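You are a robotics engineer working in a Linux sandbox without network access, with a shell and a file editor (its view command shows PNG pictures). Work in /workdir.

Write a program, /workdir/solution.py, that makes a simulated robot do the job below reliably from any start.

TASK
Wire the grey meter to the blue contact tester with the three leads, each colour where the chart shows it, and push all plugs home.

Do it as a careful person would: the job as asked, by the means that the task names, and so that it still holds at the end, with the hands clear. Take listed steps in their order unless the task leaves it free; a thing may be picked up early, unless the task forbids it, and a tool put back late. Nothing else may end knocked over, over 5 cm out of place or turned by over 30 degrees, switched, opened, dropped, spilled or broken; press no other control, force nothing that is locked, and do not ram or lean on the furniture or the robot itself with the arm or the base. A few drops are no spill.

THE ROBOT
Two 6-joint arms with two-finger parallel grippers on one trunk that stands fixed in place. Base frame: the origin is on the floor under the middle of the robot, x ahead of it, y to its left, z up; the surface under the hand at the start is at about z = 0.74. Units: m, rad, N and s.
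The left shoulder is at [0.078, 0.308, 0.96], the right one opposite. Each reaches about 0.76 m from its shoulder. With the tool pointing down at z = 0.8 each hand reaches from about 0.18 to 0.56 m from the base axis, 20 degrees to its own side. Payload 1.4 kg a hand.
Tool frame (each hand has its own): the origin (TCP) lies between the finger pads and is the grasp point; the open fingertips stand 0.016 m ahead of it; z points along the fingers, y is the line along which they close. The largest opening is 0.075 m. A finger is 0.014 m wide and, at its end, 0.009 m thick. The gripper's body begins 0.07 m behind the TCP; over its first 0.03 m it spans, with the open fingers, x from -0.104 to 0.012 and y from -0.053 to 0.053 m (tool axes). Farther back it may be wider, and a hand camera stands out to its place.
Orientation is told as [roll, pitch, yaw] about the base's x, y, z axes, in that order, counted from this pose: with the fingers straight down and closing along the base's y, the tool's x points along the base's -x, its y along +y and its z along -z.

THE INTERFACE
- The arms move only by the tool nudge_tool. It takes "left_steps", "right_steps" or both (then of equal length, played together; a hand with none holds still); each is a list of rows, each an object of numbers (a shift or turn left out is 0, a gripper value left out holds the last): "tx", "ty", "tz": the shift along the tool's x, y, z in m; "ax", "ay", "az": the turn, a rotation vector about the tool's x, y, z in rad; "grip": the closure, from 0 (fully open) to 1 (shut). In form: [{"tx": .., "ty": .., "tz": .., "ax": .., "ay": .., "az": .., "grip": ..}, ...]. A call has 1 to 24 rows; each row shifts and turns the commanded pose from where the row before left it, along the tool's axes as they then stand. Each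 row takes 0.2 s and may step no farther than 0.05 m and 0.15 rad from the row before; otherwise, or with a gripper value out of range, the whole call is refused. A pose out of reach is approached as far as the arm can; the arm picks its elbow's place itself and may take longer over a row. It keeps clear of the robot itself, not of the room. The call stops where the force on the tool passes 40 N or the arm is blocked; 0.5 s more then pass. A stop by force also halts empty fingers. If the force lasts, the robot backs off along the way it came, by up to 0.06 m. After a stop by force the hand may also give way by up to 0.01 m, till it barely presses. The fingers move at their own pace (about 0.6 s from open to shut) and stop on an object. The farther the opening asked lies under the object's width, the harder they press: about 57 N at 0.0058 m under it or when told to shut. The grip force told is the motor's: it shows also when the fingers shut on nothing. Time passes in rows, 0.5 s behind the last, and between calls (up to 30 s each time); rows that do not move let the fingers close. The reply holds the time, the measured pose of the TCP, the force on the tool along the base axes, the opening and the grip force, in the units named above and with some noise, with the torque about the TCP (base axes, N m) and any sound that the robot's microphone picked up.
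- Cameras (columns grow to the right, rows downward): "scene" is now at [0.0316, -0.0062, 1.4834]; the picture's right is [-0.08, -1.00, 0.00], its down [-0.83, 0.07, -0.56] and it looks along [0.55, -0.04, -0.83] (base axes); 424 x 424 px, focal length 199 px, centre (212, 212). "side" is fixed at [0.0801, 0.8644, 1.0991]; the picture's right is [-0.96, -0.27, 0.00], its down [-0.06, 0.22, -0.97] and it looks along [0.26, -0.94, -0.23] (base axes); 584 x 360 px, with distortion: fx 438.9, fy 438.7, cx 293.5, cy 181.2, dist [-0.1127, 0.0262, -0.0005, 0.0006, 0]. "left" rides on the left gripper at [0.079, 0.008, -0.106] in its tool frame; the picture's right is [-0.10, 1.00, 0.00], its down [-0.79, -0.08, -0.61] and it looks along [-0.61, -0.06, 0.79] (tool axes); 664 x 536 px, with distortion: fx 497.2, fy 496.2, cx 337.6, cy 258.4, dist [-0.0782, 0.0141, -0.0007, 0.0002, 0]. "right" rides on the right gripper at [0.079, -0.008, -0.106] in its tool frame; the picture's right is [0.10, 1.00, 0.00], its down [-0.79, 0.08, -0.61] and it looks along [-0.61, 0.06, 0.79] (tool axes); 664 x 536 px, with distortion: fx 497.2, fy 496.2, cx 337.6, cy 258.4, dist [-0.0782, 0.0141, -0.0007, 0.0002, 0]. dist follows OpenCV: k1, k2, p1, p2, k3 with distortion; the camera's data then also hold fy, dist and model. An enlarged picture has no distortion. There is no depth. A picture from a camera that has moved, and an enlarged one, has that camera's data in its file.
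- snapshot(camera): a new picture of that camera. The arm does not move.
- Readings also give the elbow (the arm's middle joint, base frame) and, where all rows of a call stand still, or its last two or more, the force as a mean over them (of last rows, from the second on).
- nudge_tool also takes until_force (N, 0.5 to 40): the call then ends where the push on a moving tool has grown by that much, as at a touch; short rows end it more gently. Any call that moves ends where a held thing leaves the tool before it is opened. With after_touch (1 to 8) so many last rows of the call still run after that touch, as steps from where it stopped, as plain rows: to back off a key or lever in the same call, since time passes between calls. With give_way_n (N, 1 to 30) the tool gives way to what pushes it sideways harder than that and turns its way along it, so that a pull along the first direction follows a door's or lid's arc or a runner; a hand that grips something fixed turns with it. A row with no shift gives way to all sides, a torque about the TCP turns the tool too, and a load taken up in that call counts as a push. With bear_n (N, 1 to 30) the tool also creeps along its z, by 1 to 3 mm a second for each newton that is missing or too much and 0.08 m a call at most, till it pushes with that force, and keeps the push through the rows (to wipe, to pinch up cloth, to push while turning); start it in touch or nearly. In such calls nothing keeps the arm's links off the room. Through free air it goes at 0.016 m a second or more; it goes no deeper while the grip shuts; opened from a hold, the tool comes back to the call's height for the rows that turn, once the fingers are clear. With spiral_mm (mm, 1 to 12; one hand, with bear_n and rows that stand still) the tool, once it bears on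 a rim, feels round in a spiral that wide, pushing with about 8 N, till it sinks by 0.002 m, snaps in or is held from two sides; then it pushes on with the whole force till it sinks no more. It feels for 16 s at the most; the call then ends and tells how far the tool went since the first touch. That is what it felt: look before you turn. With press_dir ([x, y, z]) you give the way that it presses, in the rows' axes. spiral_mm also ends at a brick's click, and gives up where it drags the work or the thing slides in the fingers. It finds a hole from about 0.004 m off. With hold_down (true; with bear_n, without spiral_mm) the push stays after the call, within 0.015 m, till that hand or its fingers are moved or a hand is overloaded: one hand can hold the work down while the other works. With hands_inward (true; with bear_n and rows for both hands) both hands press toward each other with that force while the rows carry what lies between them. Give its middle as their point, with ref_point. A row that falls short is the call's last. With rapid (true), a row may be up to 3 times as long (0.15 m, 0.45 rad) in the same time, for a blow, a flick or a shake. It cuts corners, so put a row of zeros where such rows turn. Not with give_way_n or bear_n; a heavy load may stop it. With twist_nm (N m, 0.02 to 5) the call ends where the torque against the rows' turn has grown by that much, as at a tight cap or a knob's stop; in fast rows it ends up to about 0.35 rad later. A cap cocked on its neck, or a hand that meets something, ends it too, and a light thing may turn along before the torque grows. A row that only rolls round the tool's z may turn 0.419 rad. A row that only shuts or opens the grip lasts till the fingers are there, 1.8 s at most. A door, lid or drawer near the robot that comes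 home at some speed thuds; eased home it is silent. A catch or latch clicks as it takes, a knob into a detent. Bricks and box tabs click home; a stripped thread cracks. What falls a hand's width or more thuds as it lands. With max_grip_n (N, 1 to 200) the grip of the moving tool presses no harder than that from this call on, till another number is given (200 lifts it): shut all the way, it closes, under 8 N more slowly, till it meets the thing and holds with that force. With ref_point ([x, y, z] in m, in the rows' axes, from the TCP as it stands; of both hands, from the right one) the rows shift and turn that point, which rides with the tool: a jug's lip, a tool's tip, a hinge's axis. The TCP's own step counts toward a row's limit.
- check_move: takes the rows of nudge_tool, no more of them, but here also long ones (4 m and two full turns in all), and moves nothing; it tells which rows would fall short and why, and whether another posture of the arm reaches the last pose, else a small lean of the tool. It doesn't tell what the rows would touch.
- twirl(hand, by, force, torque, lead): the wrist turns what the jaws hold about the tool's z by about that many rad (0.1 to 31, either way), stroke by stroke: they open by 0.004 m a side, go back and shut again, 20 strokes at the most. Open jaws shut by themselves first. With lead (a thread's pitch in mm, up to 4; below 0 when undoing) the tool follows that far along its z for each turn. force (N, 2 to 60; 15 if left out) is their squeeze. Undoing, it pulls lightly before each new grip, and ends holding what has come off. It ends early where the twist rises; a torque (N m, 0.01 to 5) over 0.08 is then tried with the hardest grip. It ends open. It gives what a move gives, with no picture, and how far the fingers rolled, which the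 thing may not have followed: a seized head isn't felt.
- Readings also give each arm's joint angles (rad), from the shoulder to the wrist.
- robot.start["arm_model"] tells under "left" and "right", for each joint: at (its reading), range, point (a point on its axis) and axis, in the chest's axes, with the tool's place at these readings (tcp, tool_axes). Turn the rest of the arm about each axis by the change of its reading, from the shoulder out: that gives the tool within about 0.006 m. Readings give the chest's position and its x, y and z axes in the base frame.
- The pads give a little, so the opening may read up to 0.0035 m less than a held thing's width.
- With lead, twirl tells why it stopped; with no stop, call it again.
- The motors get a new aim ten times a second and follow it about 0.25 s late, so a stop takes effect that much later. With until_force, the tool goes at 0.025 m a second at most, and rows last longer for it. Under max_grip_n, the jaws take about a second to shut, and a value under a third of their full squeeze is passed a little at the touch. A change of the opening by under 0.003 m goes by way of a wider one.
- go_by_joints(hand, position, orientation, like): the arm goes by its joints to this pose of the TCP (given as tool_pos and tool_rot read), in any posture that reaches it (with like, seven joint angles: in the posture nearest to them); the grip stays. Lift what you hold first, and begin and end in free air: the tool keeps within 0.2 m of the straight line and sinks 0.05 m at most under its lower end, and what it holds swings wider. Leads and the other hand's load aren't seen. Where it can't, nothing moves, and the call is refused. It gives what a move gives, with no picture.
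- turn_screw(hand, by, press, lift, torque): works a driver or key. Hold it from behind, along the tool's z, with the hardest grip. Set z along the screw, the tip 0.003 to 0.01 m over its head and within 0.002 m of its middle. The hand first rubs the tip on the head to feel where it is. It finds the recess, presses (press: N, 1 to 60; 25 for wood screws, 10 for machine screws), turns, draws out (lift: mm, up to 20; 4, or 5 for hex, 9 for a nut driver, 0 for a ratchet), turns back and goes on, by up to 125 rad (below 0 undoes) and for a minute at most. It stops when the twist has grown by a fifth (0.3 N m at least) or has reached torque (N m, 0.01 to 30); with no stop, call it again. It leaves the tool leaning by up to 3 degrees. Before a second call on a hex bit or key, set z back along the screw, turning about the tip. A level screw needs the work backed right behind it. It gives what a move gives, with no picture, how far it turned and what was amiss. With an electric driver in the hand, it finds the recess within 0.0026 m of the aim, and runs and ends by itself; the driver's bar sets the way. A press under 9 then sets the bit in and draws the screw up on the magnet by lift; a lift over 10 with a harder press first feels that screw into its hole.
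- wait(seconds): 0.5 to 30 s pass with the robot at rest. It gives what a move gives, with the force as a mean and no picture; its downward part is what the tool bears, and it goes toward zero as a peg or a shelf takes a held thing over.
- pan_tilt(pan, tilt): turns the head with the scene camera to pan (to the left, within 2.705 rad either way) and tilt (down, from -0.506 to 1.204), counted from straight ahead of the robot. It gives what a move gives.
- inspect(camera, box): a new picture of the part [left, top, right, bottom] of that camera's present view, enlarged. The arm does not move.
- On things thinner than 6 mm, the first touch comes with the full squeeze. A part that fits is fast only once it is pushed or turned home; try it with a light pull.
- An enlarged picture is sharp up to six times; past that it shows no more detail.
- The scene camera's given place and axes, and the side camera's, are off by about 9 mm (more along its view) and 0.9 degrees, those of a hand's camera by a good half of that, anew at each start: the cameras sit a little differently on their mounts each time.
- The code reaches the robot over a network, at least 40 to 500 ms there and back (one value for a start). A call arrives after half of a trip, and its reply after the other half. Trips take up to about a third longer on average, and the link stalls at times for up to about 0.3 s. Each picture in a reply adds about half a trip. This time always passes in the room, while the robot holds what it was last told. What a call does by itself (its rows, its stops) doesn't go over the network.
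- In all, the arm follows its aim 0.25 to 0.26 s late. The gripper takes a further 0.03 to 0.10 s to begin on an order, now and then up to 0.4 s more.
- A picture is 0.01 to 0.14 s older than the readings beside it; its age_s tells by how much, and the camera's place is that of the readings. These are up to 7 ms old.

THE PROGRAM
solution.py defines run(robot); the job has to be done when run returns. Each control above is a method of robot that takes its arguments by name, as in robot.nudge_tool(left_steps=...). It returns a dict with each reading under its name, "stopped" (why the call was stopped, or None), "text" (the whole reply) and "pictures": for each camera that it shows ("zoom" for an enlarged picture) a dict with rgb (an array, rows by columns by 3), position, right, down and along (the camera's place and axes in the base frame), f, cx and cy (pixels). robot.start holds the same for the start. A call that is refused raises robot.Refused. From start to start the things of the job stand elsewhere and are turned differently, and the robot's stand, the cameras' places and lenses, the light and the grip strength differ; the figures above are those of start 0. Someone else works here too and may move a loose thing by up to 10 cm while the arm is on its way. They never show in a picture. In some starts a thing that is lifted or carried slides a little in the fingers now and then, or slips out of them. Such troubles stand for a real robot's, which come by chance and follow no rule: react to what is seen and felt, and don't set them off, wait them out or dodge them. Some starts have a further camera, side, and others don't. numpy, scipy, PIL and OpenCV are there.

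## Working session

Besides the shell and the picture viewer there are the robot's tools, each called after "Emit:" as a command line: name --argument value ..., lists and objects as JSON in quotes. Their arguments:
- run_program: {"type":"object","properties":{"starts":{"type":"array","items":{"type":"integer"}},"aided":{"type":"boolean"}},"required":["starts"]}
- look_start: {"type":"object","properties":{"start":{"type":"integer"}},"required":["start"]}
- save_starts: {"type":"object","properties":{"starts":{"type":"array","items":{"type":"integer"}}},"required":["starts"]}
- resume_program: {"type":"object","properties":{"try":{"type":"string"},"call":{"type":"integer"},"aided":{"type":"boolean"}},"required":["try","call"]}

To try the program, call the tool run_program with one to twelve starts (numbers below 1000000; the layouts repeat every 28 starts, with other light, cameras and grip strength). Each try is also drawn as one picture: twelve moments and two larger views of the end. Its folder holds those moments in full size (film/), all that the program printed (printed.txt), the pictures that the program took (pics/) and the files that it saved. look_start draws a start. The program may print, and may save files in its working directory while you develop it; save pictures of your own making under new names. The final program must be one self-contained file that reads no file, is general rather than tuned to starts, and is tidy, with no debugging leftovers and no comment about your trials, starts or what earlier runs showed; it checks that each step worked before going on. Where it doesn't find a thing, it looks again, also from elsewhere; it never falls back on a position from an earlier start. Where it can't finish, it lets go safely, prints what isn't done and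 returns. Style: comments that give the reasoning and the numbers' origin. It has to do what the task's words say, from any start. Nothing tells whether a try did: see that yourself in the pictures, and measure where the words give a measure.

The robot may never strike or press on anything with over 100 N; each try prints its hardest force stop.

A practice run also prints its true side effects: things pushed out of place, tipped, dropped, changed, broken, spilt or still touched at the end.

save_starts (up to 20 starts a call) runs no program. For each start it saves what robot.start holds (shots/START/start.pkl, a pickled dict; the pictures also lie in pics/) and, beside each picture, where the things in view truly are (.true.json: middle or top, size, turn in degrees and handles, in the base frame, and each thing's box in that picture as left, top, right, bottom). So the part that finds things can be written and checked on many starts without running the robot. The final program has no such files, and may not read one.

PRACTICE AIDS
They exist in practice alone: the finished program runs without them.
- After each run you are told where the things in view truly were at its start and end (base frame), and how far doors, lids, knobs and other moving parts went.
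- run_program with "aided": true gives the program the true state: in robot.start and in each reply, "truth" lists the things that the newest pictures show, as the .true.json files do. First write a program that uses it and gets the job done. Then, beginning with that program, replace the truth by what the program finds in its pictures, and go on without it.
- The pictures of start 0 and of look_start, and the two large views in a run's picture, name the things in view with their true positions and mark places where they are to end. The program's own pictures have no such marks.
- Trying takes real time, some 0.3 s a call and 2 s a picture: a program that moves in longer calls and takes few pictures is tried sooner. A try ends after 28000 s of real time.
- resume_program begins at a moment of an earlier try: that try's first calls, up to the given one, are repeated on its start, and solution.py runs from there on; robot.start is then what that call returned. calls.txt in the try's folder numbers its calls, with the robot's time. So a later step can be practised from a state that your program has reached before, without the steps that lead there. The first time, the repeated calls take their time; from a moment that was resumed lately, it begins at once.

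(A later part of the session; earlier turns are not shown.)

```bash
cd /workdir && cat src/10_geometry.py src/20_view.py src/30_boxes.py
```

```text
import collections
import contextlib
import itertools

import cv2
import numpy as np
from numpy.lib.stride_tricks import sliding_window_view
from scipy.ndimage import gaussian_filter1d, map_coordinates
from scipy.optimize import least_squares
from scipy.spatial import ConvexHull
from scipy.spatial.transform import Rotation

MM = 0.001
DEG = np.pi / 180
UP = np.array([0.0, 0.0, 1.0])
TABLE = 0.74                          # height of the work surface, from the robot's description

COLOURS = ("red", "yellow", "black")

# The boxes' make, measured in pictures. A box's frame lies in the middle of its row of sockets:
# x into the box, y to the left, z up.
PITCH = 44 * MM
SOCKET_Y = np.array([1.5, 0.5, -0.5, -1.5]) * PITCH       # left to right, as on the chart
SOCKET_Z = TABLE + 47 * MM
RING = 8.4 * MM                       # radius of the dark disc round each hole
BOX_HALF_WIDTH, BOX_DEPTH = 100 * MM, 130 * MM
BOX_TOP = {"meter": 70 * MM, "tester": 33 * MM}           # above the sockets
PLATE = ((-0.08, 0.164), (-0.433, 0.433), (0.805, 0.856))  # the robot's own stand, base frame

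# The plugs' make. A plug's frame lies on its axis at the front of its body, x along the pin.
FLAT = 6.7 * MM                       # half the width of the eight-sided body
BODY, BEVEL, TAIL, PIN = 29 * MM, 1.9 * MM, 10.1 * MM, 14.2 * MM
BEVEL_FLAT, TAIL_RADII, CABLE = 5.55 * MM, (4.35 * MM, 2.95 * MM), 2.1 * MM


# ---------------------------------------------------------------- poses (4 x 4 matrices)

def turn(vector):
    return cv2.Rodrigues(np.asarray(vector, float))[0]


def turn_of(matrix):
    return Rotation.from_matrix(matrix).as_rotvec()


def pose(rotation=np.eye(3), place=(0, 0, 0)):
    result = np.eye(4)
    result[:3, :3], result[:3, 3] = rotation, place
    return result


def shift(x=0.0, y=0.0, z=0.0):
    return pose(place=(x, y, z))


def twist(six):
    """The pose of a rotation vector followed by a shift."""
    return pose(turn(six[:3]), six[3:6])


def inverse(frame):
    return pose(frame[:3, :3].T, -frame[:3, :3].T @ frame[:3, 3])


def apply(frame, points):
    return np.asarray(points, float) @ frame[:3, :3].T + frame[:3, 3]


def level(place, heading):
    return pose(turn(UP * heading), place)


def bearing_of(vector):
    return np.arctan2(vector[1], vector[0])


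def heading_of(frame):
    return bearing_of(frame[:, 0])


def distance(a, b):
    return np.linalg.norm(a[:3, 3] - b[:3, 3])


def cuboid(*spans):
    """The corners of a box from its three (low, high) spans."""
    return np.array(list(itertools.product(*spans)), float)


def unit(vectors):
    return vectors / (np.linalg.norm(vectors, axis=-1, keepdims=True) + 1e-12)


def leaning(lean):
    """The tool's axes with the fingers pointing down and, by lean, toward +x."""
    return turn([0, -lean, 0]) @ np.diag([-1.0, 1.0, -1.0])


# ---------------------------------------------------------------- pictures

class View:
    """A picture with its lens and the best known pose of its camera."""

    def __init__(self, picture, frame=None):
        self.rgb = picture["rgb"].astype(np.float32)
        self.size = np.array(self.rgb.shape[1::-1])
        self.focal = np.array([picture["f"], picture.get("fy", picture["f"])])
        self.centre = np.array([picture["cx"], picture["cy"]]) - 0.5      # pixel middles are whole
        self.dist = np.array(picture.get("dist", np.zeros(5)), float)
        axes = np.array([picture["right"], picture["down"], picture["along"]]).T
        told = pose(Rotation.from_matrix(axes).as_matrix(), picture["position"])
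        self.frame = told if frame is None else frame

    def pixels(self, points):
        local = apply(inverse(self.frame), points)
        depth = np.maximum(local[..., 2], 1e-3)
        x, y = local[..., 0] / depth, local[..., 1] / depth
        k1, k2, p1, p2, _ = self.dist
        r2 = np.minimum(x * x + y * y, 2.0)       # the lens model does not hold far outside
        radial = 1 + k1 * r2 + k2 * r2 * r2
        bent = np.stack([x * radial + 2 * p1 * x * y + p2 * (r2 + 2 * x * x),
                         y * radial + 2 * p2 * x * y + p1 * (r2 + 2 * y * y)], -1)
        return bent * self.focal + self.centre

    def rays(self, pixels):
        """Directions through the pixels, scaled to a depth of 1."""
        flat = (np.asarray(pixels, float) - self.centre) / self.focal
        flat = cv2.undistortPoints(flat.reshape(-1, 1, 2), np.eye(3), self.dist).reshape(flat.shape)
        return np.concatenate([flat, np.ones_like(flat[..., :1])], -1) @ self.frame[:3, :3].T

    def on_plane(self, pixels, point, normal):
        rays, eye = self.rays(pixels), self.frame[:3, 3]
        return eye + rays * ((point - eye) @ normal / (rays @ normal))[..., None]

    def inside(self, pixels, border=0):
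        return np.all((pixels >= border) & (pixels <= self.size - 1 - border), -1)

    def flatten(self, points, image=None):
        """The picture resampled on a grid of points, and which of these it shows."""
        pixels = self.pixels(points).astype(np.float32)
        flat = cv2.remap(self.rgb if image is None else image, pixels[..., 0], pixels[..., 1],
                         cv2.INTER_LINEAR, borderMode=cv2.BORDER_REPLICATE)
        return flat, self.inside(pixels)

    def box_round(self, points):
        """The box [left, top, right, bottom] to enlarge so that it shows these points."""
        pixels = self.pixels(points).reshape(-1, 2)
        share = np.clip((np.ptp(pixels, axis=0) / self.size).max(), 1 / 6, 1)     # sharp up to 6x
        span = self.size * share
        corner = np.clip((pixels.min(0) + pixels.max(0) - span) / 2, 0, self.size - span)
        return [int(round(value)) for value in (*corner, *(corner + span))]


def sample(image, pixels):
    where = [pixels[..., 1], pixels[..., 0]]
    if image.ndim == 2:
        return map_coordinates(image, where, order=1, mode="nearest")
    return np.stack([sample(image[..., i], pixels) for i in range(image.shape[2])], -1)


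def grid(frame, axis_a, values_a, axis_b, values_b):
    """Points of a plane of the frame: rows run along axis_a, columns along axis_b."""
    local = np.zeros((len(values_a), len(values_b), 3))
    local[..., axis_a], local[..., axis_b] = np.meshgrid(values_a, values_b, indexing="ij")
    return apply(frame, local)


def mean_under(image, mask):
    return cv2.filter2D(image, -1, (mask / mask.sum()).astype(np.float32),
                        borderType=cv2.BORDER_REPLICATE)


def peaks(score, least, spacing, most):
    """(row, column, value) of the highest points of a score picture, best first."""
    score, found = score.astype(np.float32), []
    while len(found) < most and score.max() > least:
        row, column = np.unravel_index(score.argmax(), score.shape)
        found.append((row, column, float(score[row, column])))
        cv2.circle(score, (int(column), int(row)), int(spacing), float(least) - 1, -1)
    return found


def summit(profiles):
    """Where each profile (last axis) is highest, to a fraction of a step, and how high."""
    top = np.clip(profiles.argmax(-1), 1, profiles.shape[-1] - 2)[..., None]
    a, b, c = (np.take_along_axis(profiles, top + i, -1)[..., 0] for i in (-1, 0, 1))
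    return top[..., 0] + np.clip(0.5 * (a - c) / np.minimum(a - 2 * b + c, -1e-9), -1, 1), b


def ramp(value, low, high):
    return np.clip((value - low) / (high - low), 0, 1).astype(np.float32)


def colour_match(rgb, table, colour, faint=False):
    """0 to 1: how much each pixel has a lead's colour. Log ratios to the table in the same picture take out
    light and colour cast. Red and yellow leads reach 1.1 and more, well over brass and the tan wall. Black
    plastic may shine as light as a shadow, but is 0.25 bluer than the tan table; the blue paint is 1 bluer.
    With faint, a plug's side faces count too, which mirror the table and keep little of their own hue."""
    red, green, blue = np.moveaxis(np.log((rgb + 8) / (table + 8)), -1, 0)
    gain = 1.7 if faint else 1
    if colour == "red":
        return ramp(gain * (red - np.maximum(green, blue)), 0.25, 0.65)
    if colour == "yellow":
        return ramp(gain * (np.minimum(red, green) - blue), 0.35, 0.85)
    bluish = ramp(-blue, 0.15, 0.4) * ramp(blue - red, 0.03, 0.14) * ramp(blue - red, 0.7, 0.5)
    return np.maximum(bluish, faint * ramp(-np.maximum(red, blue), 0.35, 0.7))


# ---------------------------------------------------------------- seeing the boxes

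def socket_rows(view, middle, reach):
    """(score, frame) of every row of four dark discs at the sockets' height, best first."""
    span = np.arange(-reach, reach, MM)
    points = grid(shift(middle[0], middle[1], SOCKET_Z), 0, span, 1, span)
    flat, shown = view.flatten(points)
    light = np.log(flat.max(2) + 10)
    # On this level plane an upright disc is drawn out along the line of sight by 1 / slope.
    sight = np.r_[middle[:2], SOCKET_Z] - view.frame[:3, 3]
    slope, along = -sight[2] / np.linalg.norm(sight[:2]), unit(sight[:2])
    x, y = np.mgrid[-30:31, -30:31]
    a, b = (x * along[0] + y * along[1]) * slope, y * along[0] - x * along[1]
    radius, sector = np.hypot(a, b), np.floor(np.arctan2(a, b) / (np.pi / 3)) % 6
    # A disc (8.4 mm) is darker than the face in every direction, which a letter or a lead is not.
    around = np.min([mean_under(light, (radius > 10.5) & (radius < 13) & (sector == i))
                     for i in range(6)], axis=0)
    within = np.max([mean_under(light, (radius > 3) & (radius < 7) & (sector // 2 == i))
                     for i in range(3)], axis=0)
    found = peaks((around - within) * shown, 0.2, 15, 40)
    spots = np.array([points[row, column] for row, column, _ in found]).reshape(-1, 3)
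    rows = []
    for i, j in itertools.combinations(range(len(spots)), 2):
        # A hand camera that is not yet levelled misjudges the pitch by up to a fifth.
        if 0.8 < np.linalg.norm(spots[i] - spots[j]) / (3 * PITCH) < 1.25:
            gaps = np.linalg.norm(np.linspace(spots[i], spots[j], 4)[:, None] - spots, axis=2)
            if gaps.min(1).max() < 4 * MM:
                four = gaps.argmin(1)
                centre, inward = spots[four].mean(0), unit(np.cross(spots[i] - spots[j], UP))
                if inward @ (centre - view.frame[:3, 3]) < 0:
                    inward, four = -inward, four[::-1]
                frame = level(centre, bearing_of(inward))
                rows.append((min(found[k][2] for k in four), frame, view.pixels(spots[four])))
    return sorted(rows, key=lambda row: -row[0])


def face_name(view, frame):
    """Which box a face belongs to, by the colour between its sockets."""
    between = apply(frame, [[0, y, z] for y in (-PITCH, 0, PITCH) for z in (-8 * MM, 0)])
    red, _, blue = np.median(sample(view.rgb, view.pixels(between)), axis=0)
    return "tester" if blue > 1.8 * red else "meter"      # about 3 for the blue, 1.1 for the grey


def fit_frame(view, frame, model, pixels, scale, slack):
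    """The frame that puts the model's points on these pixels. Points off by much more than scale
    count little; slack (rad, m) is how far the given frame is trusted."""
    def misses(six):
        off = (view.pixels(apply(frame @ twist(six), model)) - pixels) / scale
        soft = off / (1 + (off ** 2).sum(1, keepdims=True)) ** 0.4
        return np.r_[soft.ravel(), six / np.repeat(slack, 3)]
    return frame @ twist(least_squares(misses, np.zeros(6), x_scale=np.repeat(slack, 3)).x)


def fit_rings(view, frame, pixels):
    """A face's full pose from the outlines of its four discs, or None if they do not fit."""
    centres = np.c_[np.zeros(4), SOCKET_Y, np.zeros(4)]
    frame = fit_frame(view, frame, centres, pixels, 3.0, (0.1, 0.05))
    angles = np.linspace(0, 2 * np.pi, 48, endpoint=False)
    spokes = np.c_[0 * angles, np.cos(angles), np.sin(angles)]
    for reach in (2.5 * MM, 1.5 * MM, 1.2 * MM):
        radii = RING + np.linspace(-reach, reach, 41)
        lines = centres[:, None, None] + spokes[None, :, None] * radii[None, None, :, None]
        # Blue is the channel in which both faces are lighter than the discs.
        profiles = sample(view.rgb[..., 2], view.pixels(apply(frame, lines)))
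        edge, _ = summit(gaussian_filter1d(profiles, 3, order=1))
        rim = centres[:, None] + spokes * np.interp(edge, np.arange(41), radii)[..., None]
        seen = view.pixels(apply(frame, rim))

        def misses(x):                # blur moves the outline alike all round: x[6] takes that up
            face = frame @ twist(x)
            local = apply(inverse(face), view.on_plane(seen, face[:3, 3], face[:3, 0]))
            return (np.linalg.norm(local - centres[:, None], axis=2) - RING - x[6]).ravel() / (0.1 * MM)
        fit = least_squares(misses, np.zeros(7), loss="cauchy", x_scale=[0.01] * 3 + [MM] * 4)
        frame = frame @ twist(fit.x)
    return frame if np.abs(fit.fun).reshape(4, -1).mean(1).max() < 2.5 else None


class Face:
    """A box's front as first seen, cut into patches. Once plugs and fingers hide the discs, the
    lettering still tells where the face is."""

    STEP = MM / 3
    HALF = 18                         # a patch is 12 mm wide: about one letter

    def __init__(self, view, frame):
        self.heights = np.arange(32 * MM, -42 * MM, -self.STEP)
        self.widths = np.arange(95 * MM, -95 * MM, -self.STEP)
        flat, shown = view.flatten(grid(frame, 2, self.heights, 1, self.widths))
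        self.image = cv2.GaussianBlur(flat.mean(2), (0, 0), 1.0)
        size = 2 * self.HALF + 1
        whole = cv2.erode(shown.astype(np.uint8), np.ones((size, size)), borderValue=0)
        detail = cv2.cornerMinEigenVal(self.image, size - 10) * whole
        self.spots = [spot[:2] for spot in peaks(detail, 0.12 * detail.max(), 16, 90)]

    def matches(self, view, frame, reach):
        """The patches that show again within reach of where the frame puts them."""
        pad, half = int(reach / self.STEP), self.HALF
        heights = self.heights[0] - self.STEP * np.arange(-pad, len(self.heights) + pad)
        widths = self.widths[0] - self.STEP * np.arange(-pad, len(self.widths) + pad)
        flat, shown = view.flatten(grid(frame, 2, heights, 1, widths))
        image = cv2.GaussianBlur(flat.mean(2), (0, 0), 1.0)
        model, seen = [], []
        for row, column in self.spots:
            patch = self.image[row - half:row + half + 1, column - half:column + half + 1]
            window = image[row - half:row + half + 2 * pad + 1, column - half:column + half + 2 * pad + 1]
            score = cv2.matchTemplate(window, patch, cv2.TM_CCOEFF_NORMED)
            i, j = np.unravel_index(score.argmax(), score.shape)
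            whole = shown[row + i - half:row + i + half + 1, column + j - half:column + j + half + 1].all()
            if score[i, j] > 0.8 and whole and 0 < min(i, j) and max(i, j) < 2 * pad:
                model.append([0, self.widths[column], self.heights[row]])
                seen.append([0, self.widths[column] - self.STEP * (summit(score[i])[0] - pad),
                             self.heights[row] - self.STEP * (summit(score[:, j])[0] - pad)])
        return np.reshape(model, (-1, 3)), np.reshape(seen, (-1, 3))

    def track(self, view, frame, reach):
        """The face's pose, if it lies within reach of this frame; else None."""
        pixel = np.linalg.norm(frame[:3, 3] - view.frame[:3, 3]) / view.focal[0]
        for reach, scale in ((reach, 1.5 * MM), (3 * MM, 0.4 * MM), (1.5 * MM, 0.15 * MM)):
            model, seen = self.matches(view, frame, reach)
            if len(model) < 8:
                return None
            pixels = view.pixels(apply(frame, seen))
            # Discs and letters repeat, so start from the shift that most patches agree on.
            moves = seen - model
            agree = np.linalg.norm(moves[:, None] - moves, axis=2) < 4 * MM
            frame = frame @ shift(*np.median(moves[agree[agree.sum(1).argmax()]], axis=0))
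            frame = fit_frame(view, frame, model, pixels, scale / pixel, (3 * DEG, 20 * MM))
        good = np.linalg.norm(view.pixels(apply(frame, model)) - pixels, axis=1) * pixel < 0.35 * MM
        # A pose needs points that are spread both ways over the face.
        if good.sum() < 8 or np.any(np.ptp(model[good, 1:], axis=0) < (40 * MM, 15 * MM)):
            return None
        return frame

    def search(self, view, frame):
        """The face's rough pose after its box was shifted by up to 0.12 m and turned by up to 25 degrees
        from this frame; None if the picture does not show it."""
        def details(image):           # light and shade over more than a letter's width do not count
            return np.clip(image - cv2.GaussianBlur(image, (0, 0), 4), -25, 25)
        pattern = details(cv2.resize(self.image, None, fx=1 / 6, fy=1 / 6, interpolation=cv2.INTER_AREA))
        heights = self.heights[3] - 2 * MM * np.arange(-25, pattern.shape[0] + 25)
        widths = self.widths[3] - 2 * MM * np.arange(-65, pattern.shape[1] + 65)
        pixels = 2 * MM * view.focal[0] / distance(frame, view.frame)
        grey, best = cv2.GaussianBlur(view.rgb.mean(2), (0, 0), 0.4 * pixels), (0.35, None)
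        for depth, heading in itertools.product(np.arange(-120, 121, 20) * MM, np.arange(-24, 25, 6) * DEG):
            plane = frame @ level([depth, 0, 0], heading)
            flat = details(view.flatten(grid(plane, 2, heights, 1, widths), grey)[0])
            _, score, _, (column, row) = cv2.minMaxLoc(cv2.matchTemplate(flat, pattern, cv2.TM_CCOEFF_NORMED))
            if score > best[0]:
                best = score, plane @ shift(0, (65 - column) * 2 * MM, (25 - row) * 2 * MM)
        return best[1]
```

```bash
cd /workdir && cat src/40_plugs.py src/45_survey.py
```

```text
# ---------------------------------------------------------------- seeing the plugs

def solid(rings, sides, longest=3 * MM):
    """Corners and edges of a convex prism with these (x, half width) rings. The edges are cut into pieces
    no longer than this, each given by its two ends and the outward normals of its two faces."""
    angles = (np.arange(sides) + 0.5) * 2 * np.pi / sides
    circle = np.c_[0 * angles, np.cos(angles), np.sin(angles)] / np.cos(np.pi / sides)
    corners = np.array([circle * half + [x, 0, 0] for x, half in rings])
    after = np.roll(corners, -1, axis=1)
    normals = unit(np.cross(corners[1:] - corners[:-1], after[:-1] - corners[:-1]))
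    ends = np.tile([[[1.0, 0, 0]]], (1, sides, 1))
    faces = np.concatenate([ends, normals, -ends])
    round_edges = np.stack([corners, after, faces[:-1], faces[1:]], 2)
    long_edges = np.stack([corners[:-1], corners[1:], normals, np.roll(normals, 1, axis=1)], 2)
    pieces = []
    for start, end, *sides in np.concatenate([round_edges, long_edges]).reshape(-1, 4, 3):
        cuts = np.linspace(start, end, int(np.linalg.norm(end - start) / longest) + 2)
        pieces += [[a, b, *sides] for a, b in zip(cuts[:-1], cuts[1:])]
    return corners.reshape(-1, 3), np.array(pieces)


REAR = -BODY - BEVEL
BODY_RINGS = [(0, FLAT), (-BODY, FLAT), (REAR, BEVEL_FLAT)]
BODY_CORNERS, BODY_EDGES = solid(BODY_RINGS, 8)
TAIL_CORNERS, TAIL_EDGES = solid([(REAR, TAIL_RADII[0]), (REAR - TAIL, TAIL_RADII[1])], 16)
LEAD_CORNERS, _ = solid([(REAR - TAIL, CABLE), (REAR - TAIL - 10 * MM, CABLE)], 8)
EDGES = np.concatenate([BODY_EDGES, TAIL_EDGES])
OF_BODY = np.arange(len(EDGES)) < len(BODY_EDGES)
FINE_EDGES = np.concatenate([solid(BODY_RINGS, 8, 1.5 * MM)[1], TAIL_EDGES])
ALONG = np.arange(-65, 15) * MM       # places along a plug, from its lead to the tip of its pin


def hull_mask(shape, *point_sets):
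    mask = np.zeros(shape, np.uint8)
    for points in point_sets:
        cv2.fillConvexPoly(mask, cv2.convexHull(np.round(points * 8).astype(np.int32)), 1, shift=3)
    return mask


class Ground:
    """A picture thrown onto the level of the lying plugs' axes, at 1 px per mm, rows along x."""

    def __init__(self, view, middle, reach, room, arms):
        span = np.arange(-reach, reach, MM)
        self.eye = view.frame[:3, 3]
        self.points = grid(shift(middle[0], middle[1], TABLE + FLAT), 0, span, 1, span)
        flat, self.shown = view.flatten(self.points)
        self.shown &= room.on_table(self.points) & ((self.points - self.eye) @ view.frame[:3, 2] > 0)
        for corners in room.screens(arms):
            if corners[:, 2].max() < self.eye[2] or np.all((corners - self.eye) @ view.frame[:3, 2] > 0):
                self.shown &= hull_mask(self.shown.shape, self.cells(corners)[:, ::-1]) == 0
        # Most of what lies round a plug is table.
        self.table = np.median(flat[self.shown], axis=0) if self.shown.any() else np.full(3, 128.0)
        self.match = {colour: colour_match(flat, self.table, colour) * self.shown for colour in COLOURS}

    def cells(self, points):
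        """(row, column) at which the camera shows these points."""
        height = self.eye[2] - self.points[0, 0, 2]
        drop = np.maximum(self.eye[2] - points[..., 2:], height / 20)
        return (self.eye + (points - self.eye) * height / drop - self.points[0, 0])[..., :2] / MM

    def hides(self, point):
        return sample(self.shown.astype(np.float32), self.cells(point[None])[..., ::-1])[0] < 0.5

    def plugs(self, colour, headings=np.arange(0, 360, 10) * DEG, expected=()):
        """(score, frame) of what looks like a plug of this colour, best first."""
        own, found = self.match[colour], []
        # What is hidden, by another lead too, may or may not be the plug.
        hidden = np.clip(sum(self.match.values()) - own + ~self.shown, 0, 1 - own)
        layers = np.pad(np.dstack([own + 0.5 * hidden, own + 0.15 * hidden]), [(75, 75), (75, 75), (0, 0)])
        # 9 mm fit into a plug's body and not into a lead.
        seeds = [peak[:2] for peak in peaks(cv2.blur(own, (9, 9)) - cv2.blur(own, (41, 41)), 0.35, 22, 8)]
        for row, column in seeds + [self.cells(place).astype(int) for place in expected]:
            window, place = layers[row:row + 151, column:column + 151], self.points[row, column]
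            scores = [self.likeness(window, place, heading) for heading in headings]
            step, i, j = np.unravel_index(np.argmax(scores), np.shape(scores))
            frame = level(place + [(i - 15) * MM, (j - 15) * MM, 0], headings[step])
            found.append((np.max(scores), frame @ shift(BODY / 2)))
        found.sort(key=lambda plug: -plug[0])
        return [(score, frame) for i, (score, frame) in enumerate(found)
                if score > 0.45 and all(distance(frame, other) > 12 * MM for _, other in found[:i])]

    def likeness(self, window, place, heading):
        """How well a plug with this heading fits at each cell within 15 mm of the place. A plug is
        coloured over its body and tail and not beside or ahead of them, which tells it from a lead or
        a patch of that colour, and tells its front from its rear."""
        frame = level(place, heading) @ shift(BODY / 2)
        inner, outer = (sliding_window_view(window[..., i], (31, 31)) for i in (0, 1))

        def drawn(*solids):
            parts = [self.cells(apply(frame, part)) - self.cells(place) + 60 for part in solids]
            return hull_mask((121, 121), *[part[:, ::-1] for part in parts])

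        def mean(layer, mask):
            return layer[rows[::3], columns[::3]].sum(0) / max(len(rows[::3]), 1)
        body, whole = drawn(BODY_CORNERS), drawn(BODY_CORNERS, TAIL_CORNERS, LEAD_CORNERS)
        away = cv2.distanceTransform(1 - whole, cv2.DIST_L2, 3)
        border = (away > 1.5) & (away < 5.5) & (cv2.distanceTransform(1 - body, cv2.DIST_L2, 3) < 8)
        ahead = drawn(BODY_CORNERS + [14 * MM, 0, 0]) & (away > 3)
        tail = drawn(TAIL_CORNERS, LEAD_CORNERS) & (1 - body)
        fill = mean(inner, cv2.erode(body, np.ones((3, 3))))
        return np.minimum(fill, 0.75 * fill + 0.3 * mean(inner, tail)) - mean(outer, border) - 0.4 * mean(outer, ahead)

    def lead_at(self, colour, frames):
        """Of these frames, the one behind which 15 mm of lead of this colour lie; None if there is none."""
        line = np.arange(-15, 1)[:, None] * [MM, 0, 0]
        cells = self.cells(np.array([apply(frame, line) for frame in frames]))
        scores = sample(cv2.blur(self.match[colour], (3, 3)), cells[..., ::-1]).mean(1)
        return frames[scores.argmax()] if scores.max() > 0.25 else None

    def lead(self, colour, plug):
        """Frames 10 mm apart along the first 0.2 m of a plug's lead, x toward the plug."""
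        frames = [plug @ shift(REAR - TAIL, 0, CABLE - FLAT)]
        while len(frames) < 20:
            frame = self.lead_at(colour, [frames[-1] @ level([0, side * MM, 0], bend * DEG)
                                          for bend in range(-40, 41, 10) for side in (0, -2, 2)])
            if frame is None:
                break
            frames.append(frame @ shift(-10 * MM))
        return frames[1:]

    def lost_ends(self, colour):
        """Where leads of this colour run out of sight: frames as if their plugs lay just beyond."""
        rim = cv2.dilate((~self.shown).astype(np.uint8), np.ones((13, 13)))
        for row, column, _ in peaks(cv2.blur(self.match[colour], (3, 3)) * rim, 0.5, 25, 6):
            frames = [level(self.points[row, column], heading * DEG) for heading in range(0, 360, 10)]
            frames = [frame for frame in frames if self.hides(apply(frame, [20 * MM, 0, 0]))]
            frame = self.lead_at(colour, frames) if frames else None
            if frame is not None:
                yield frame @ shift(TAIL - REAR)

    def litter(self, frame, lengths, widths, but=None):
        """The share of a patch of table, with these spans (mm) in the frame, that leads and plugs cover."""
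        cells = self.cells(grid(frame, 0, np.arange(*lengths) * MM, 1, np.arange(*widths) * MM))
        return sum(sample(self.match[colour], cells[..., ::-1]).mean() for colour in COLOURS if colour != but)

    def leads_at(self, plug, colour):
        """For each place along a lying plug of this colour, from 0 to 1: whether another lead lies over it, and
        whether one lies beside it where the fingers shut."""
        def others(sides, heights):
            points = np.stack(np.broadcast_arrays(ALONG[:, None], sides * MM, heights), -1)
            cells = self.cells(apply(plug, points))[..., ::-1]
            return sum(sample(self.match[other], cells) for other in COLOURS if other != colour)
        top = np.interp(ALONG, [REAR - TAIL, REAR - MM, REAR, 0, MM], [CABLE, TAIL_RADII[0], FLAT, FLAT, CABLE])
        beside = others(np.r_[-17:-6, 7:18], CABLE - FLAT)
        return ramp(others(np.arange(-1, 2), top[:, None]).mean(1), 0.3, 0.7), ramp(beside.sum(1), 1, 3)


def plug_marks(view, frame):
    """The pieces of edge that the camera sees of a plug at this pose: their ends in the plug's frame,
    their normals and lengths in the picture, and which of them lie on the plug's outline."""
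    eye = apply(inverse(frame), view.frame[:3, 3])
    facing = (np.einsum("eij,ej->ei", EDGES[:, 2:], eye - EDGES[:, 0]) > 0).sum(1)
    ends = view.pixels(apply(frame, EDGES[:, :2]))
    middles, normals = ends.mean(1), unit(ends[:, 1] - ends[:, 0]) @ [[0, 1], [-1, 0]]
    body, tail, lead = (view.pixels(apply(frame, part)) for part in (BODY_CORNERS, TAIL_CORNERS, LEAD_CORNERS))
    centres = np.where(OF_BODY[:, None], body.mean(0), tail.mean(0))
    normals *= np.sign(((middles - centres) * normals).sum(1, keepdims=True))

    def within(part):
        sides = ConvexHull(part).equations
        return (middles @ sides[:, :2].T + sides[:, 2]).max(1) < 1
    from_behind = eye[0] < REAR
    hidden = within(lead) | np.where(OF_BODY, within(tail) & from_behind, within(body) & (not from_behind))
    outline = (facing == 1) & ~np.where(OF_BODY, within(tail), within(body))
    # The tail is nearly round: along it only its outline shows.
    sharp = OF_BODY | (EDGES[:, 0, 0] == EDGES[:, 1, 0])
    keep = ((facing == 1) | ((facing == 2) & sharp)) & ~hidden & view.inside(middles, 6)
    return EDGES[keep, :2], normals[keep], np.linalg.norm(ends[:, 1] - ends[:, 0], axis=1)[keep], outline[keep]


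def fit_plug(view, match, frame):
    """Draw a lying plug's pose onto the edges in the picture: first its outline onto the colour's border,
    then all edges onto the steepest change nearby. Returns the pose and the share of the outline that was found."""
    slack = np.array([0.15, 0.1, 0.3, 0.03, 0.03, 0.012])     # how far the given pose is trusted: 3 rad, 3 m
    first, six = frame, np.zeros(6)
    pixel = distance(frame, view.frame) / view.focal[0]
    for reach in np.array([4, 2.5, 1.2, 0.7, 0.5, 0.4]) * MM:
        pieces, normals, _, outline = plug_marks(view, frame)
        spots = apply(frame, pieces[:, :1] + np.linspace(0.15, 0.85, 6)[:, None] * np.diff(pieces, axis=1))
        offsets = np.arange(-1.0, 1.01, 0.05) * max(reach / pixel, 2.0)
        lines = view.pixels(spots)[:, :, None] + normals[:, None, None] * offsets[:, None]
        blur = max(0.8 / (offsets[1] - offsets[0]), 1.0)
        drop = -gaussian_filter1d(sample(match, lines).mean(1), 2 * blur, order=1) * 5 * blur
        change = np.linalg.norm(gaussian_filter1d(sample(view.rgb, lines).mean(1), blur, axis=1, order=1),
                                axis=2) * 2.5 * blur
        near = np.exp(-0.5 * (offsets / offsets[-1]) ** 2)
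        if reach > 0.9 * MM:
            where, height = summit(drop * near)
            weight = np.clip(height / 0.5, 0, 1) * outline
        else:
            where, height = summit(change * near)
            weight = np.clip((height - 2) / 12, 0, 1) * np.where(outline, 1, 0.6)
        weight *= (where > 1) & (where < len(offsets) - 2)
        model = pieces.mean(1)
        target = view.pixels(apply(frame, model)) + normals * np.interp(where, np.arange(41), offsets)[:, None]
        scale = max(reach / 5 / pixel, 0.4)

        def gaps(six):
            return ((view.pixels(apply(first @ twist(six), model)) - target) * normals).sum(1)

        def misses(six):
            off = gaps(six) / scale
            return np.r_[weight * off / (1 + off ** 2) ** 0.4, six / slack]
        six = least_squares(misses, six, x_scale=[0.01] * 3 + [MM] * 3, xtol=1e-4, ftol=1e-4).x
        frame = first @ twist(six)
    found = weight * np.exp(-0.5 * (gaps(six) / max(0.15 * MM / pixel, 0.6)) ** 2)
    return frame, found[outline].mean()


def lying_plug(view, ground, colour, guess, reach, swing):
    """The pose of the plug that lies within reach (m) and swing (degrees) of the guess; None if there is none.
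    A fit finds 0.75 of the outline and more unless it went astray or leads hide the plug, and under 0.5 where
    there is no plug. Once it goes astray, the plug's size and so its height come out wrong as well."""
    middle, best = guess @ shift(-BODY / 2), (0.5, None)
    match = colour_match(view.rgb, ground.table, colour, faint=True)
    headings = heading_of(guess) + np.arange(-swing, swing + 1, 10) * DEG
    seeds = [frame for _, frame in ground.plugs(colour, headings, [middle[:3, 3]])
             if distance(frame @ shift(-BODY / 2), middle) < 1.5 * reach] + [guess]
    others = [shift(7 * MM), shift(-7 * MM), *(pose(turn([roll, 0, 0])) for roll in (0.3, -0.3)),
              shift(y=4 * MM), shift(y=-4 * MM)]
    for seed in seeds + [seeds[0] @ other for other in others]:
        frame, outline = fit_plug(view, match, seed)
        outline -= ((apply(frame, [-BODY / 2, 0, 0])[2] - TABLE - FLAT) / (36 * MM)) ** 2
        trace("see", colour, eul(frame), outline)
        if outline > best[0]:
            best = outline, level(frame[:3, 3], heading_of(frame))
        if outline > 0.75:
            break
    return best[1]


def held_marks(view, upright, roll):
    """The pieces of edge that show of a plug between the pads, rolled about its axis from this frame: their
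    middles, their lengths and outward normals in the picture, their places along the plug, and how much
    lighter than the inner face the outer one shines."""
    frame = upright @ pose(turn([roll, 0, 0]))
    ends = apply(frame, FINE_EDGES[:, :2])
    x, y, z = apply(inverse(upright), ends.mean(1)).T
    sights = unit(apply(inverse(frame), view.frame[:3, 3]) - FINE_EDGES[:, 0])
    facing = np.einsum("eij,ej->ei", FINE_EDGES[:, 2:], sights)
    ring, outline = FINE_EDGES[:, 0, 0] == FINE_EDGES[:, 1, 0], facing.min(1) < 0
    # The pads cover the sides and the lead hangs before the bottom.
    keep = (facing.max(1) > 0) & (np.abs(y) < FLAT - 0.8 * MM) & ((z > 0) | (np.abs(y) > 2.5 * MM)) \
        & (ring | outline | (x > REAR))
    middles, axis = ends[keep].mean(1), frame[:3, 3] + x[keep, None] * frame[:3, 0]
    normals = np.diff(view.pixels(ends[keep]), axis=1)[:, 0] @ [[0, 1], [-1, 0]]
    normals *= np.sign((normals * (view.pixels(middles) - view.pixels(axis))).sum(1, keepdims=True))
    # The more a face is seen edge on, the more it mirrors.
    step = np.ptp((1 - np.clip(facing, 0, 1)) ** 3, axis=1) * (ring | outline) * (x < 0.1 * MM - BODY)
    return middles, np.linalg.norm(normals, axis=1), unit(normals), x[keep], step[keep]


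def edge_field(view, sigma):
    """For each pixel: the direction of a thin edge, doubled so that dark-to-light and light-to-dark are the
    same (12 grey levels count as half an edge); and the slope of blue, which only mirroring adds to a plug."""
    down, right = np.array(np.gradient(cv2.GaussianBlur(view.rgb, (0, 0), sigma), axis=(0, 1))) * sigma * 2.5
    doubled = ((right + 1j * down) ** 2).mean(2)
    size = np.sqrt(np.abs(doubled)).astype(np.float32) + 1e-6
    disc = cv2.getStructuringElement(cv2.MORPH_ELLIPSE, (2 * int(2 * sigma) + 1,) * 2)
    thin = cv2.morphologyEx(size, cv2.MORPH_TOPHAT, disc)
    doubled *= thin / (thin + 12) / size ** 2
    slopes = np.tanh(np.dstack([right[..., 2], down[..., 2]]) / 60)
    return np.dstack([doubled.real, doubled.imag, slopes]).astype(np.float32)


def held_plug(view, guess):
    """The pose of a plug between the pads, which leave it free to slide and to pitch, and how many mm of edge
    show ahead of its shoulder. The camera sees it from behind, and its faces mirror the box, so its outline is
    of little use. First the shoulder is found, which tells place and roll; then the front edge, which tells
    the pitch; then both are refined."""
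    def steps(span, step):
        return np.arange(-span, span + step / 2, step)

    def shown(points, normals):
        seen = cv2.remap(field, view.pixels(points).astype(np.float32), None, cv2.INTER_LINEAR)
        return np.maximum((seen[..., :2] @ [1, 1j] * (normals @ [1, -1j]) ** 2).real, 0), (seen[..., 2:] * normals).sum(-1)
    pixel, pivot = distance(guess, view.frame) / view.focal[0], shift(-BODY, 0, FLAT)
    plug, roll, fits = guess, 0.0, {}
    sight = unit((guess @ pivot - view.frame)[:3, 3])
    across = unit(np.cross(sight, guess[:3, 1]))
    # Each stage: the part, the blur (mm), turns (roll, pitch, yaw; degrees) and shifts (along the line of
    # sight, sideways, up; mm) to try.
    for part, blur, turns, moves in (
            ("rear", 0.15, (np.arange(-15, 23, 7.5), [0], [0]), ([0], steps(1, 0.2), steps(7, 0.15))),
            ("rear", 0.08, (steps(4, 2), [0], [0]), (steps(6, 1), steps(0.2, 0.1), steps(0.3, 0.1))),
            ("front", 0.09, ([0], steps(21, 0.3), steps(2.4, 0.8)), ([0], [0], [0])),
            ("all", 0.06, (steps(2, 1), steps(0.3, 0.15), steps(0.4, 0.2)),
             (steps(2, 0.5), steps(0.1, 0.05), steps(0.1, 0.05)))):
        sigma, best = blur * MM / pixel, (-np.inf, None, None)
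        field = edge_field(view, sigma)
        moves = cuboid(*moves) * MM @ [sight, np.cross(across, sight), across]
        for more, pitch, yaw in cuboid(*turns) * DEG:
            upright = plug @ pivot @ pose(turn([0, pitch, yaw])) @ inverse(pivot)
            middles, lengths, normals, xs, step = held_marks(view, upright, roll + more)
            length = np.diff(view.pixels(apply(upright @ pivot, [[0, 0, 0], [BODY, 0, 0]])), axis=0)[0, 1]
            rear = xs < 0.1 * MM - BODY
            used = {"rear": rear, "front": ~rear | (xs < REAR - 0.1 * MM), "all": rear | ~rear}[part]
            used = used & (rear | (abs(length) > 5 * sigma))
            edge, slope = shown(middles[used] + moves[:, None], normals[used])
            scores = (edge - 0.05 + 2 * (part != "front") * step[used] * slope) @ lengths[used] * pixel / MM
            scores -= 0.2 * np.abs(((plug @ pivot - guess @ pivot)[:3, 3] + moves) @ sight) / MM
            # An edge of the box beyond the plug would pass for its front, if the top between were not bare.
            front, backs = used & (xs > -0.1 * MM), np.arange(4 * sigma, length - 5 * sigma, sigma) / length * BODY
            if len(backs) and front.any():
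                between, _ = shown(middles[front] - backs[:, None, None] * upright[:3, 0], normals[front])
                scores -= (between @ lengths[front]).max() * pixel / MM
            if scores.max() > best[0]:
                best = scores.max(), shift(*moves[scores.argmax()]) @ upright, roll + more
        fits[part], plug, roll = best
    return plug, fits["front"]


def covered(view, plug, colour):
    """The share of a held plug's rear end that has another hue than its own: a lead lies in front of it."""
    rear = np.vstack([BODY_CORNERS[BODY_CORNERS[:, 0] == REAR], TAIL_CORNERS])
    pixels = view.rgb[hull_mask(view.rgb.shape[:2], view.pixels(apply(plug, rear))) > 0]
    return np.mean(np.any([(colour_match(pixels, np.full(3, 128.0), hue) > 0.4) != (hue == colour)
                           for hue in ("red", "yellow")], axis=0))


def plug_shows(view, socket, colour, table):
    """How much of this colour shows where a plug in this socket has the rear half of its body."""
    points = grid(socket, 0, np.arange(-27, -11) * MM, 1, np.arange(-10, 11) * MM)
    across = colour_match(view.flatten(points)[0], table, colour).mean(0)
    return sliding_window_view(across, 9).mean(1).max()


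# ---------------------------------------------------------------- the head's camera

def box_spans(name, margin=0.0):
    return ((-margin, BOX_DEPTH + margin), (-BOX_HALF_WIDTH - margin, BOX_HALF_WIDTH + margin),
            (TABLE - SOCKET_Z, BOX_TOP[name] + margin))


def box_corners(name, frame, margin=0.0):
    return apply(frame, cuboid(*box_spans(name, margin)))


def enlarged(robot, points):
    """The head's view, with the part that shows these points pieced together from enlarged pictures.
    Tiles of 125 px make a plug ten pixels wide."""
    view = View(robot.snapshot(camera="scene")["pictures"]["scene"])
    pixels = np.clip(view.pixels(points), 0, view.size)
    low, high = pixels.min(0), pixels.max(0)
    counts = np.maximum(np.ceil((high - low) / 125), 1).astype(int)
    size = max(int(((high - low) / counts).max()) + 4, 71)
    corners = [np.clip(np.linspace(a, b - size, n) if n > 1 else [(a + b - size) / 2], 0, limit - size)
               for a, b, n, limit in zip(low, high, counts, view.size)]
    view.rgb = cv2.resize(view.rgb, None, fx=4, fy=4)
    view.size, view.focal, view.centre = view.size * 4, view.focal * 4, view.centre * 4 + 1.5
    for left, top in itertools.product(*corners):
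        box = [int(left), int(top), int(left) + size, int(top) + size]
        tile = View(robot.inspect(camera="scene", box=box)["pictures"]["zoom"])
        scale = view.focal / tile.focal
        cv2.warpAffine(tile.rgb, np.c_[np.diag(scale), view.centre - scale * tile.centre],
                       tuple(map(int, view.size)), view.rgb, borderMode=cv2.BORDER_TRANSPARENT)
    return view


def blue_patches(rgb):
    """(middle, left, top, width, height) of the blue patches in a picture, largest first. The blue
    paint's log ratio of blue to red lies about 1 over that of white and grey things."""
    blueness = np.log((rgb[..., 2] + 8) / (rgb[..., 0] + 8))
    mask = (blueness > np.percentile(blueness, 70) + 0.4).astype(np.uint8)
    _, _, stats, middles = cv2.connectedComponentsWithStats(cv2.morphologyEx(mask, cv2.MORPH_CLOSE, np.ones((3, 3))))
    return [(middles[i], *stats[i, :4]) for i in np.argsort(-stats[1:, 4]) + 1 if stats[i, 4] > 80]


def boxes_in(view, near):
    """The frames of the boxes that stand within 0.4 m of this point, by name."""
    boxes = {}
    for _, frame, _ in socket_rows(view, near, 0.4):
        boxes.setdefault(face_name(view, frame), frame)
    return boxes


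def wall_in(view, middle, table):
    """A frame on the table's right edge, where a tan wall rises: x along it, y away from it."""
    def share(frame):
        """Along how much of this line there is table inside and a warmer colour outside."""
        flat, _ = view.flatten(grid(frame, 0, np.arange(-0.22, 0.16, 0.01), 1, np.arange(-0.68, -0.12, 0.002)))
        tint = np.log((flat + 8) / (table + 8))
        warm = tint[..., 0] - tint[..., 2]
        inside = (np.abs(warm) < 0.15) & (np.abs(tint[..., 1]) < 0.6)
        runs = [cv2.blur(part.astype(np.float32), (12, 1)) for part in (warm > 0.2, inside)]
        return (runs[0][:, :-12] * runs[1][:, 12:]).mean(0)
    frames = [middle @ level([0, 0, 0], heading) for heading in np.arange(-25, 25.5, 0.5) * DEG]
    shares = np.array([share(frame) for frame in frames])
    i, j = np.unravel_index(shares.argmax(), shares.shape)
    return frames[i] @ shift(y=-0.68 + (j + 5.5) * 0.002) if shares[i, j] > 0.25 else None


def front_in(view, middle):
    """Where along the frame's x the table's front edge lies: its side is dark."""
    depths = np.arange(-0.2, -0.36, -0.002)
    flat, _ = view.flatten(grid(middle, 0, depths, 1, np.arange(-0.35, 0.35, 0.005)))
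    # The plate may hide half of the edge, and is dark too.
    light = np.percentile(np.log(flat[..., 0] + 8), 70, axis=1)
    return depths[np.argmax(light < light[0] - 0.3) - 1]


def chart_in(view, frame):
    """{colour: (meter's socket, tester's socket)} as the chart shows it, or None. The chart has a row of
    eight dots, the last four on a blue panel, in the order of the sockets; each wire ends in two of them.
    frame stands on the table under the chart and faces it."""
    flat, _ = view.flatten(grid(frame, 2, np.arange(0.60, 0.15, -MM), 1, np.arange(0.42, -0.42, -MM)))
    panels = blue_patches(flat)
    if not panels:
        return None
    _, left, top, width, height = panels[0]
    # A dot's radius is a twentieth of the panel's width; the row lies in the panel's lowest quarter.
    y, x = np.mgrid[-20:21, -20:21]
    radius = np.hypot(x, y) / (0.052 * width)
    smooth = cv2.GaussianBlur(np.log(flat + 20), (0, 0), 0.8)
    edges = np.minimum(np.hypot(*np.gradient(smooth, axis=(0, 1))).max(2), 0.1)
    sector = np.floor(np.arctan2(y, x) / (np.pi / 2) + 0.5) % 4
    score = np.min([mean_under(edges, (np.abs(radius - 1) < 0.25) & (sector == i)) for i in range(4)], axis=0) \
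        - mean_under(edges, radius < 0.4)
    score[:top + int(0.7 * height)], score[top + int(1.02 * height):] = 0, 0
    score[:, left + width:], score[:, :max(left - int(1.5 * width), 0)] = 0, 0
    dots = np.array(sorted(peaks(score, 0.015, 0.15 * width, 8), key=lambda dot: dot[1])).reshape(-1, 3)
    if len(dots) < 8 or np.sum(dots[:, 1] > left) != 4:
        return None
    steps = np.diff(dots[:, 1].reshape(2, 4))
    if np.any(np.ptp(steps, axis=1) > 0.25 * steps.mean(1)):
        return None
    inks = np.array([flat[int(row) - 2:int(row) + 3, int(column) - 2:int(column) + 3].mean((0, 1))
                     for row, column, _ in dots])
    paper = inks[inks.min(1).argmax()]                        # an unused socket's dot is white
    names = np.select([colour_match(inks, paper, "red") > 0.6, colour_match(inks, paper, "yellow") > 0.6,
                       (inks / paper).max(1) < 0.45], COLOURS, "").reshape(2, 4)
    if any(np.any((names == colour).sum(1) != 1) for colour in COLOURS):
        return None
    return {colour: tuple(map(int, (names == colour).argmax(1))) for colour in COLOURS}
```

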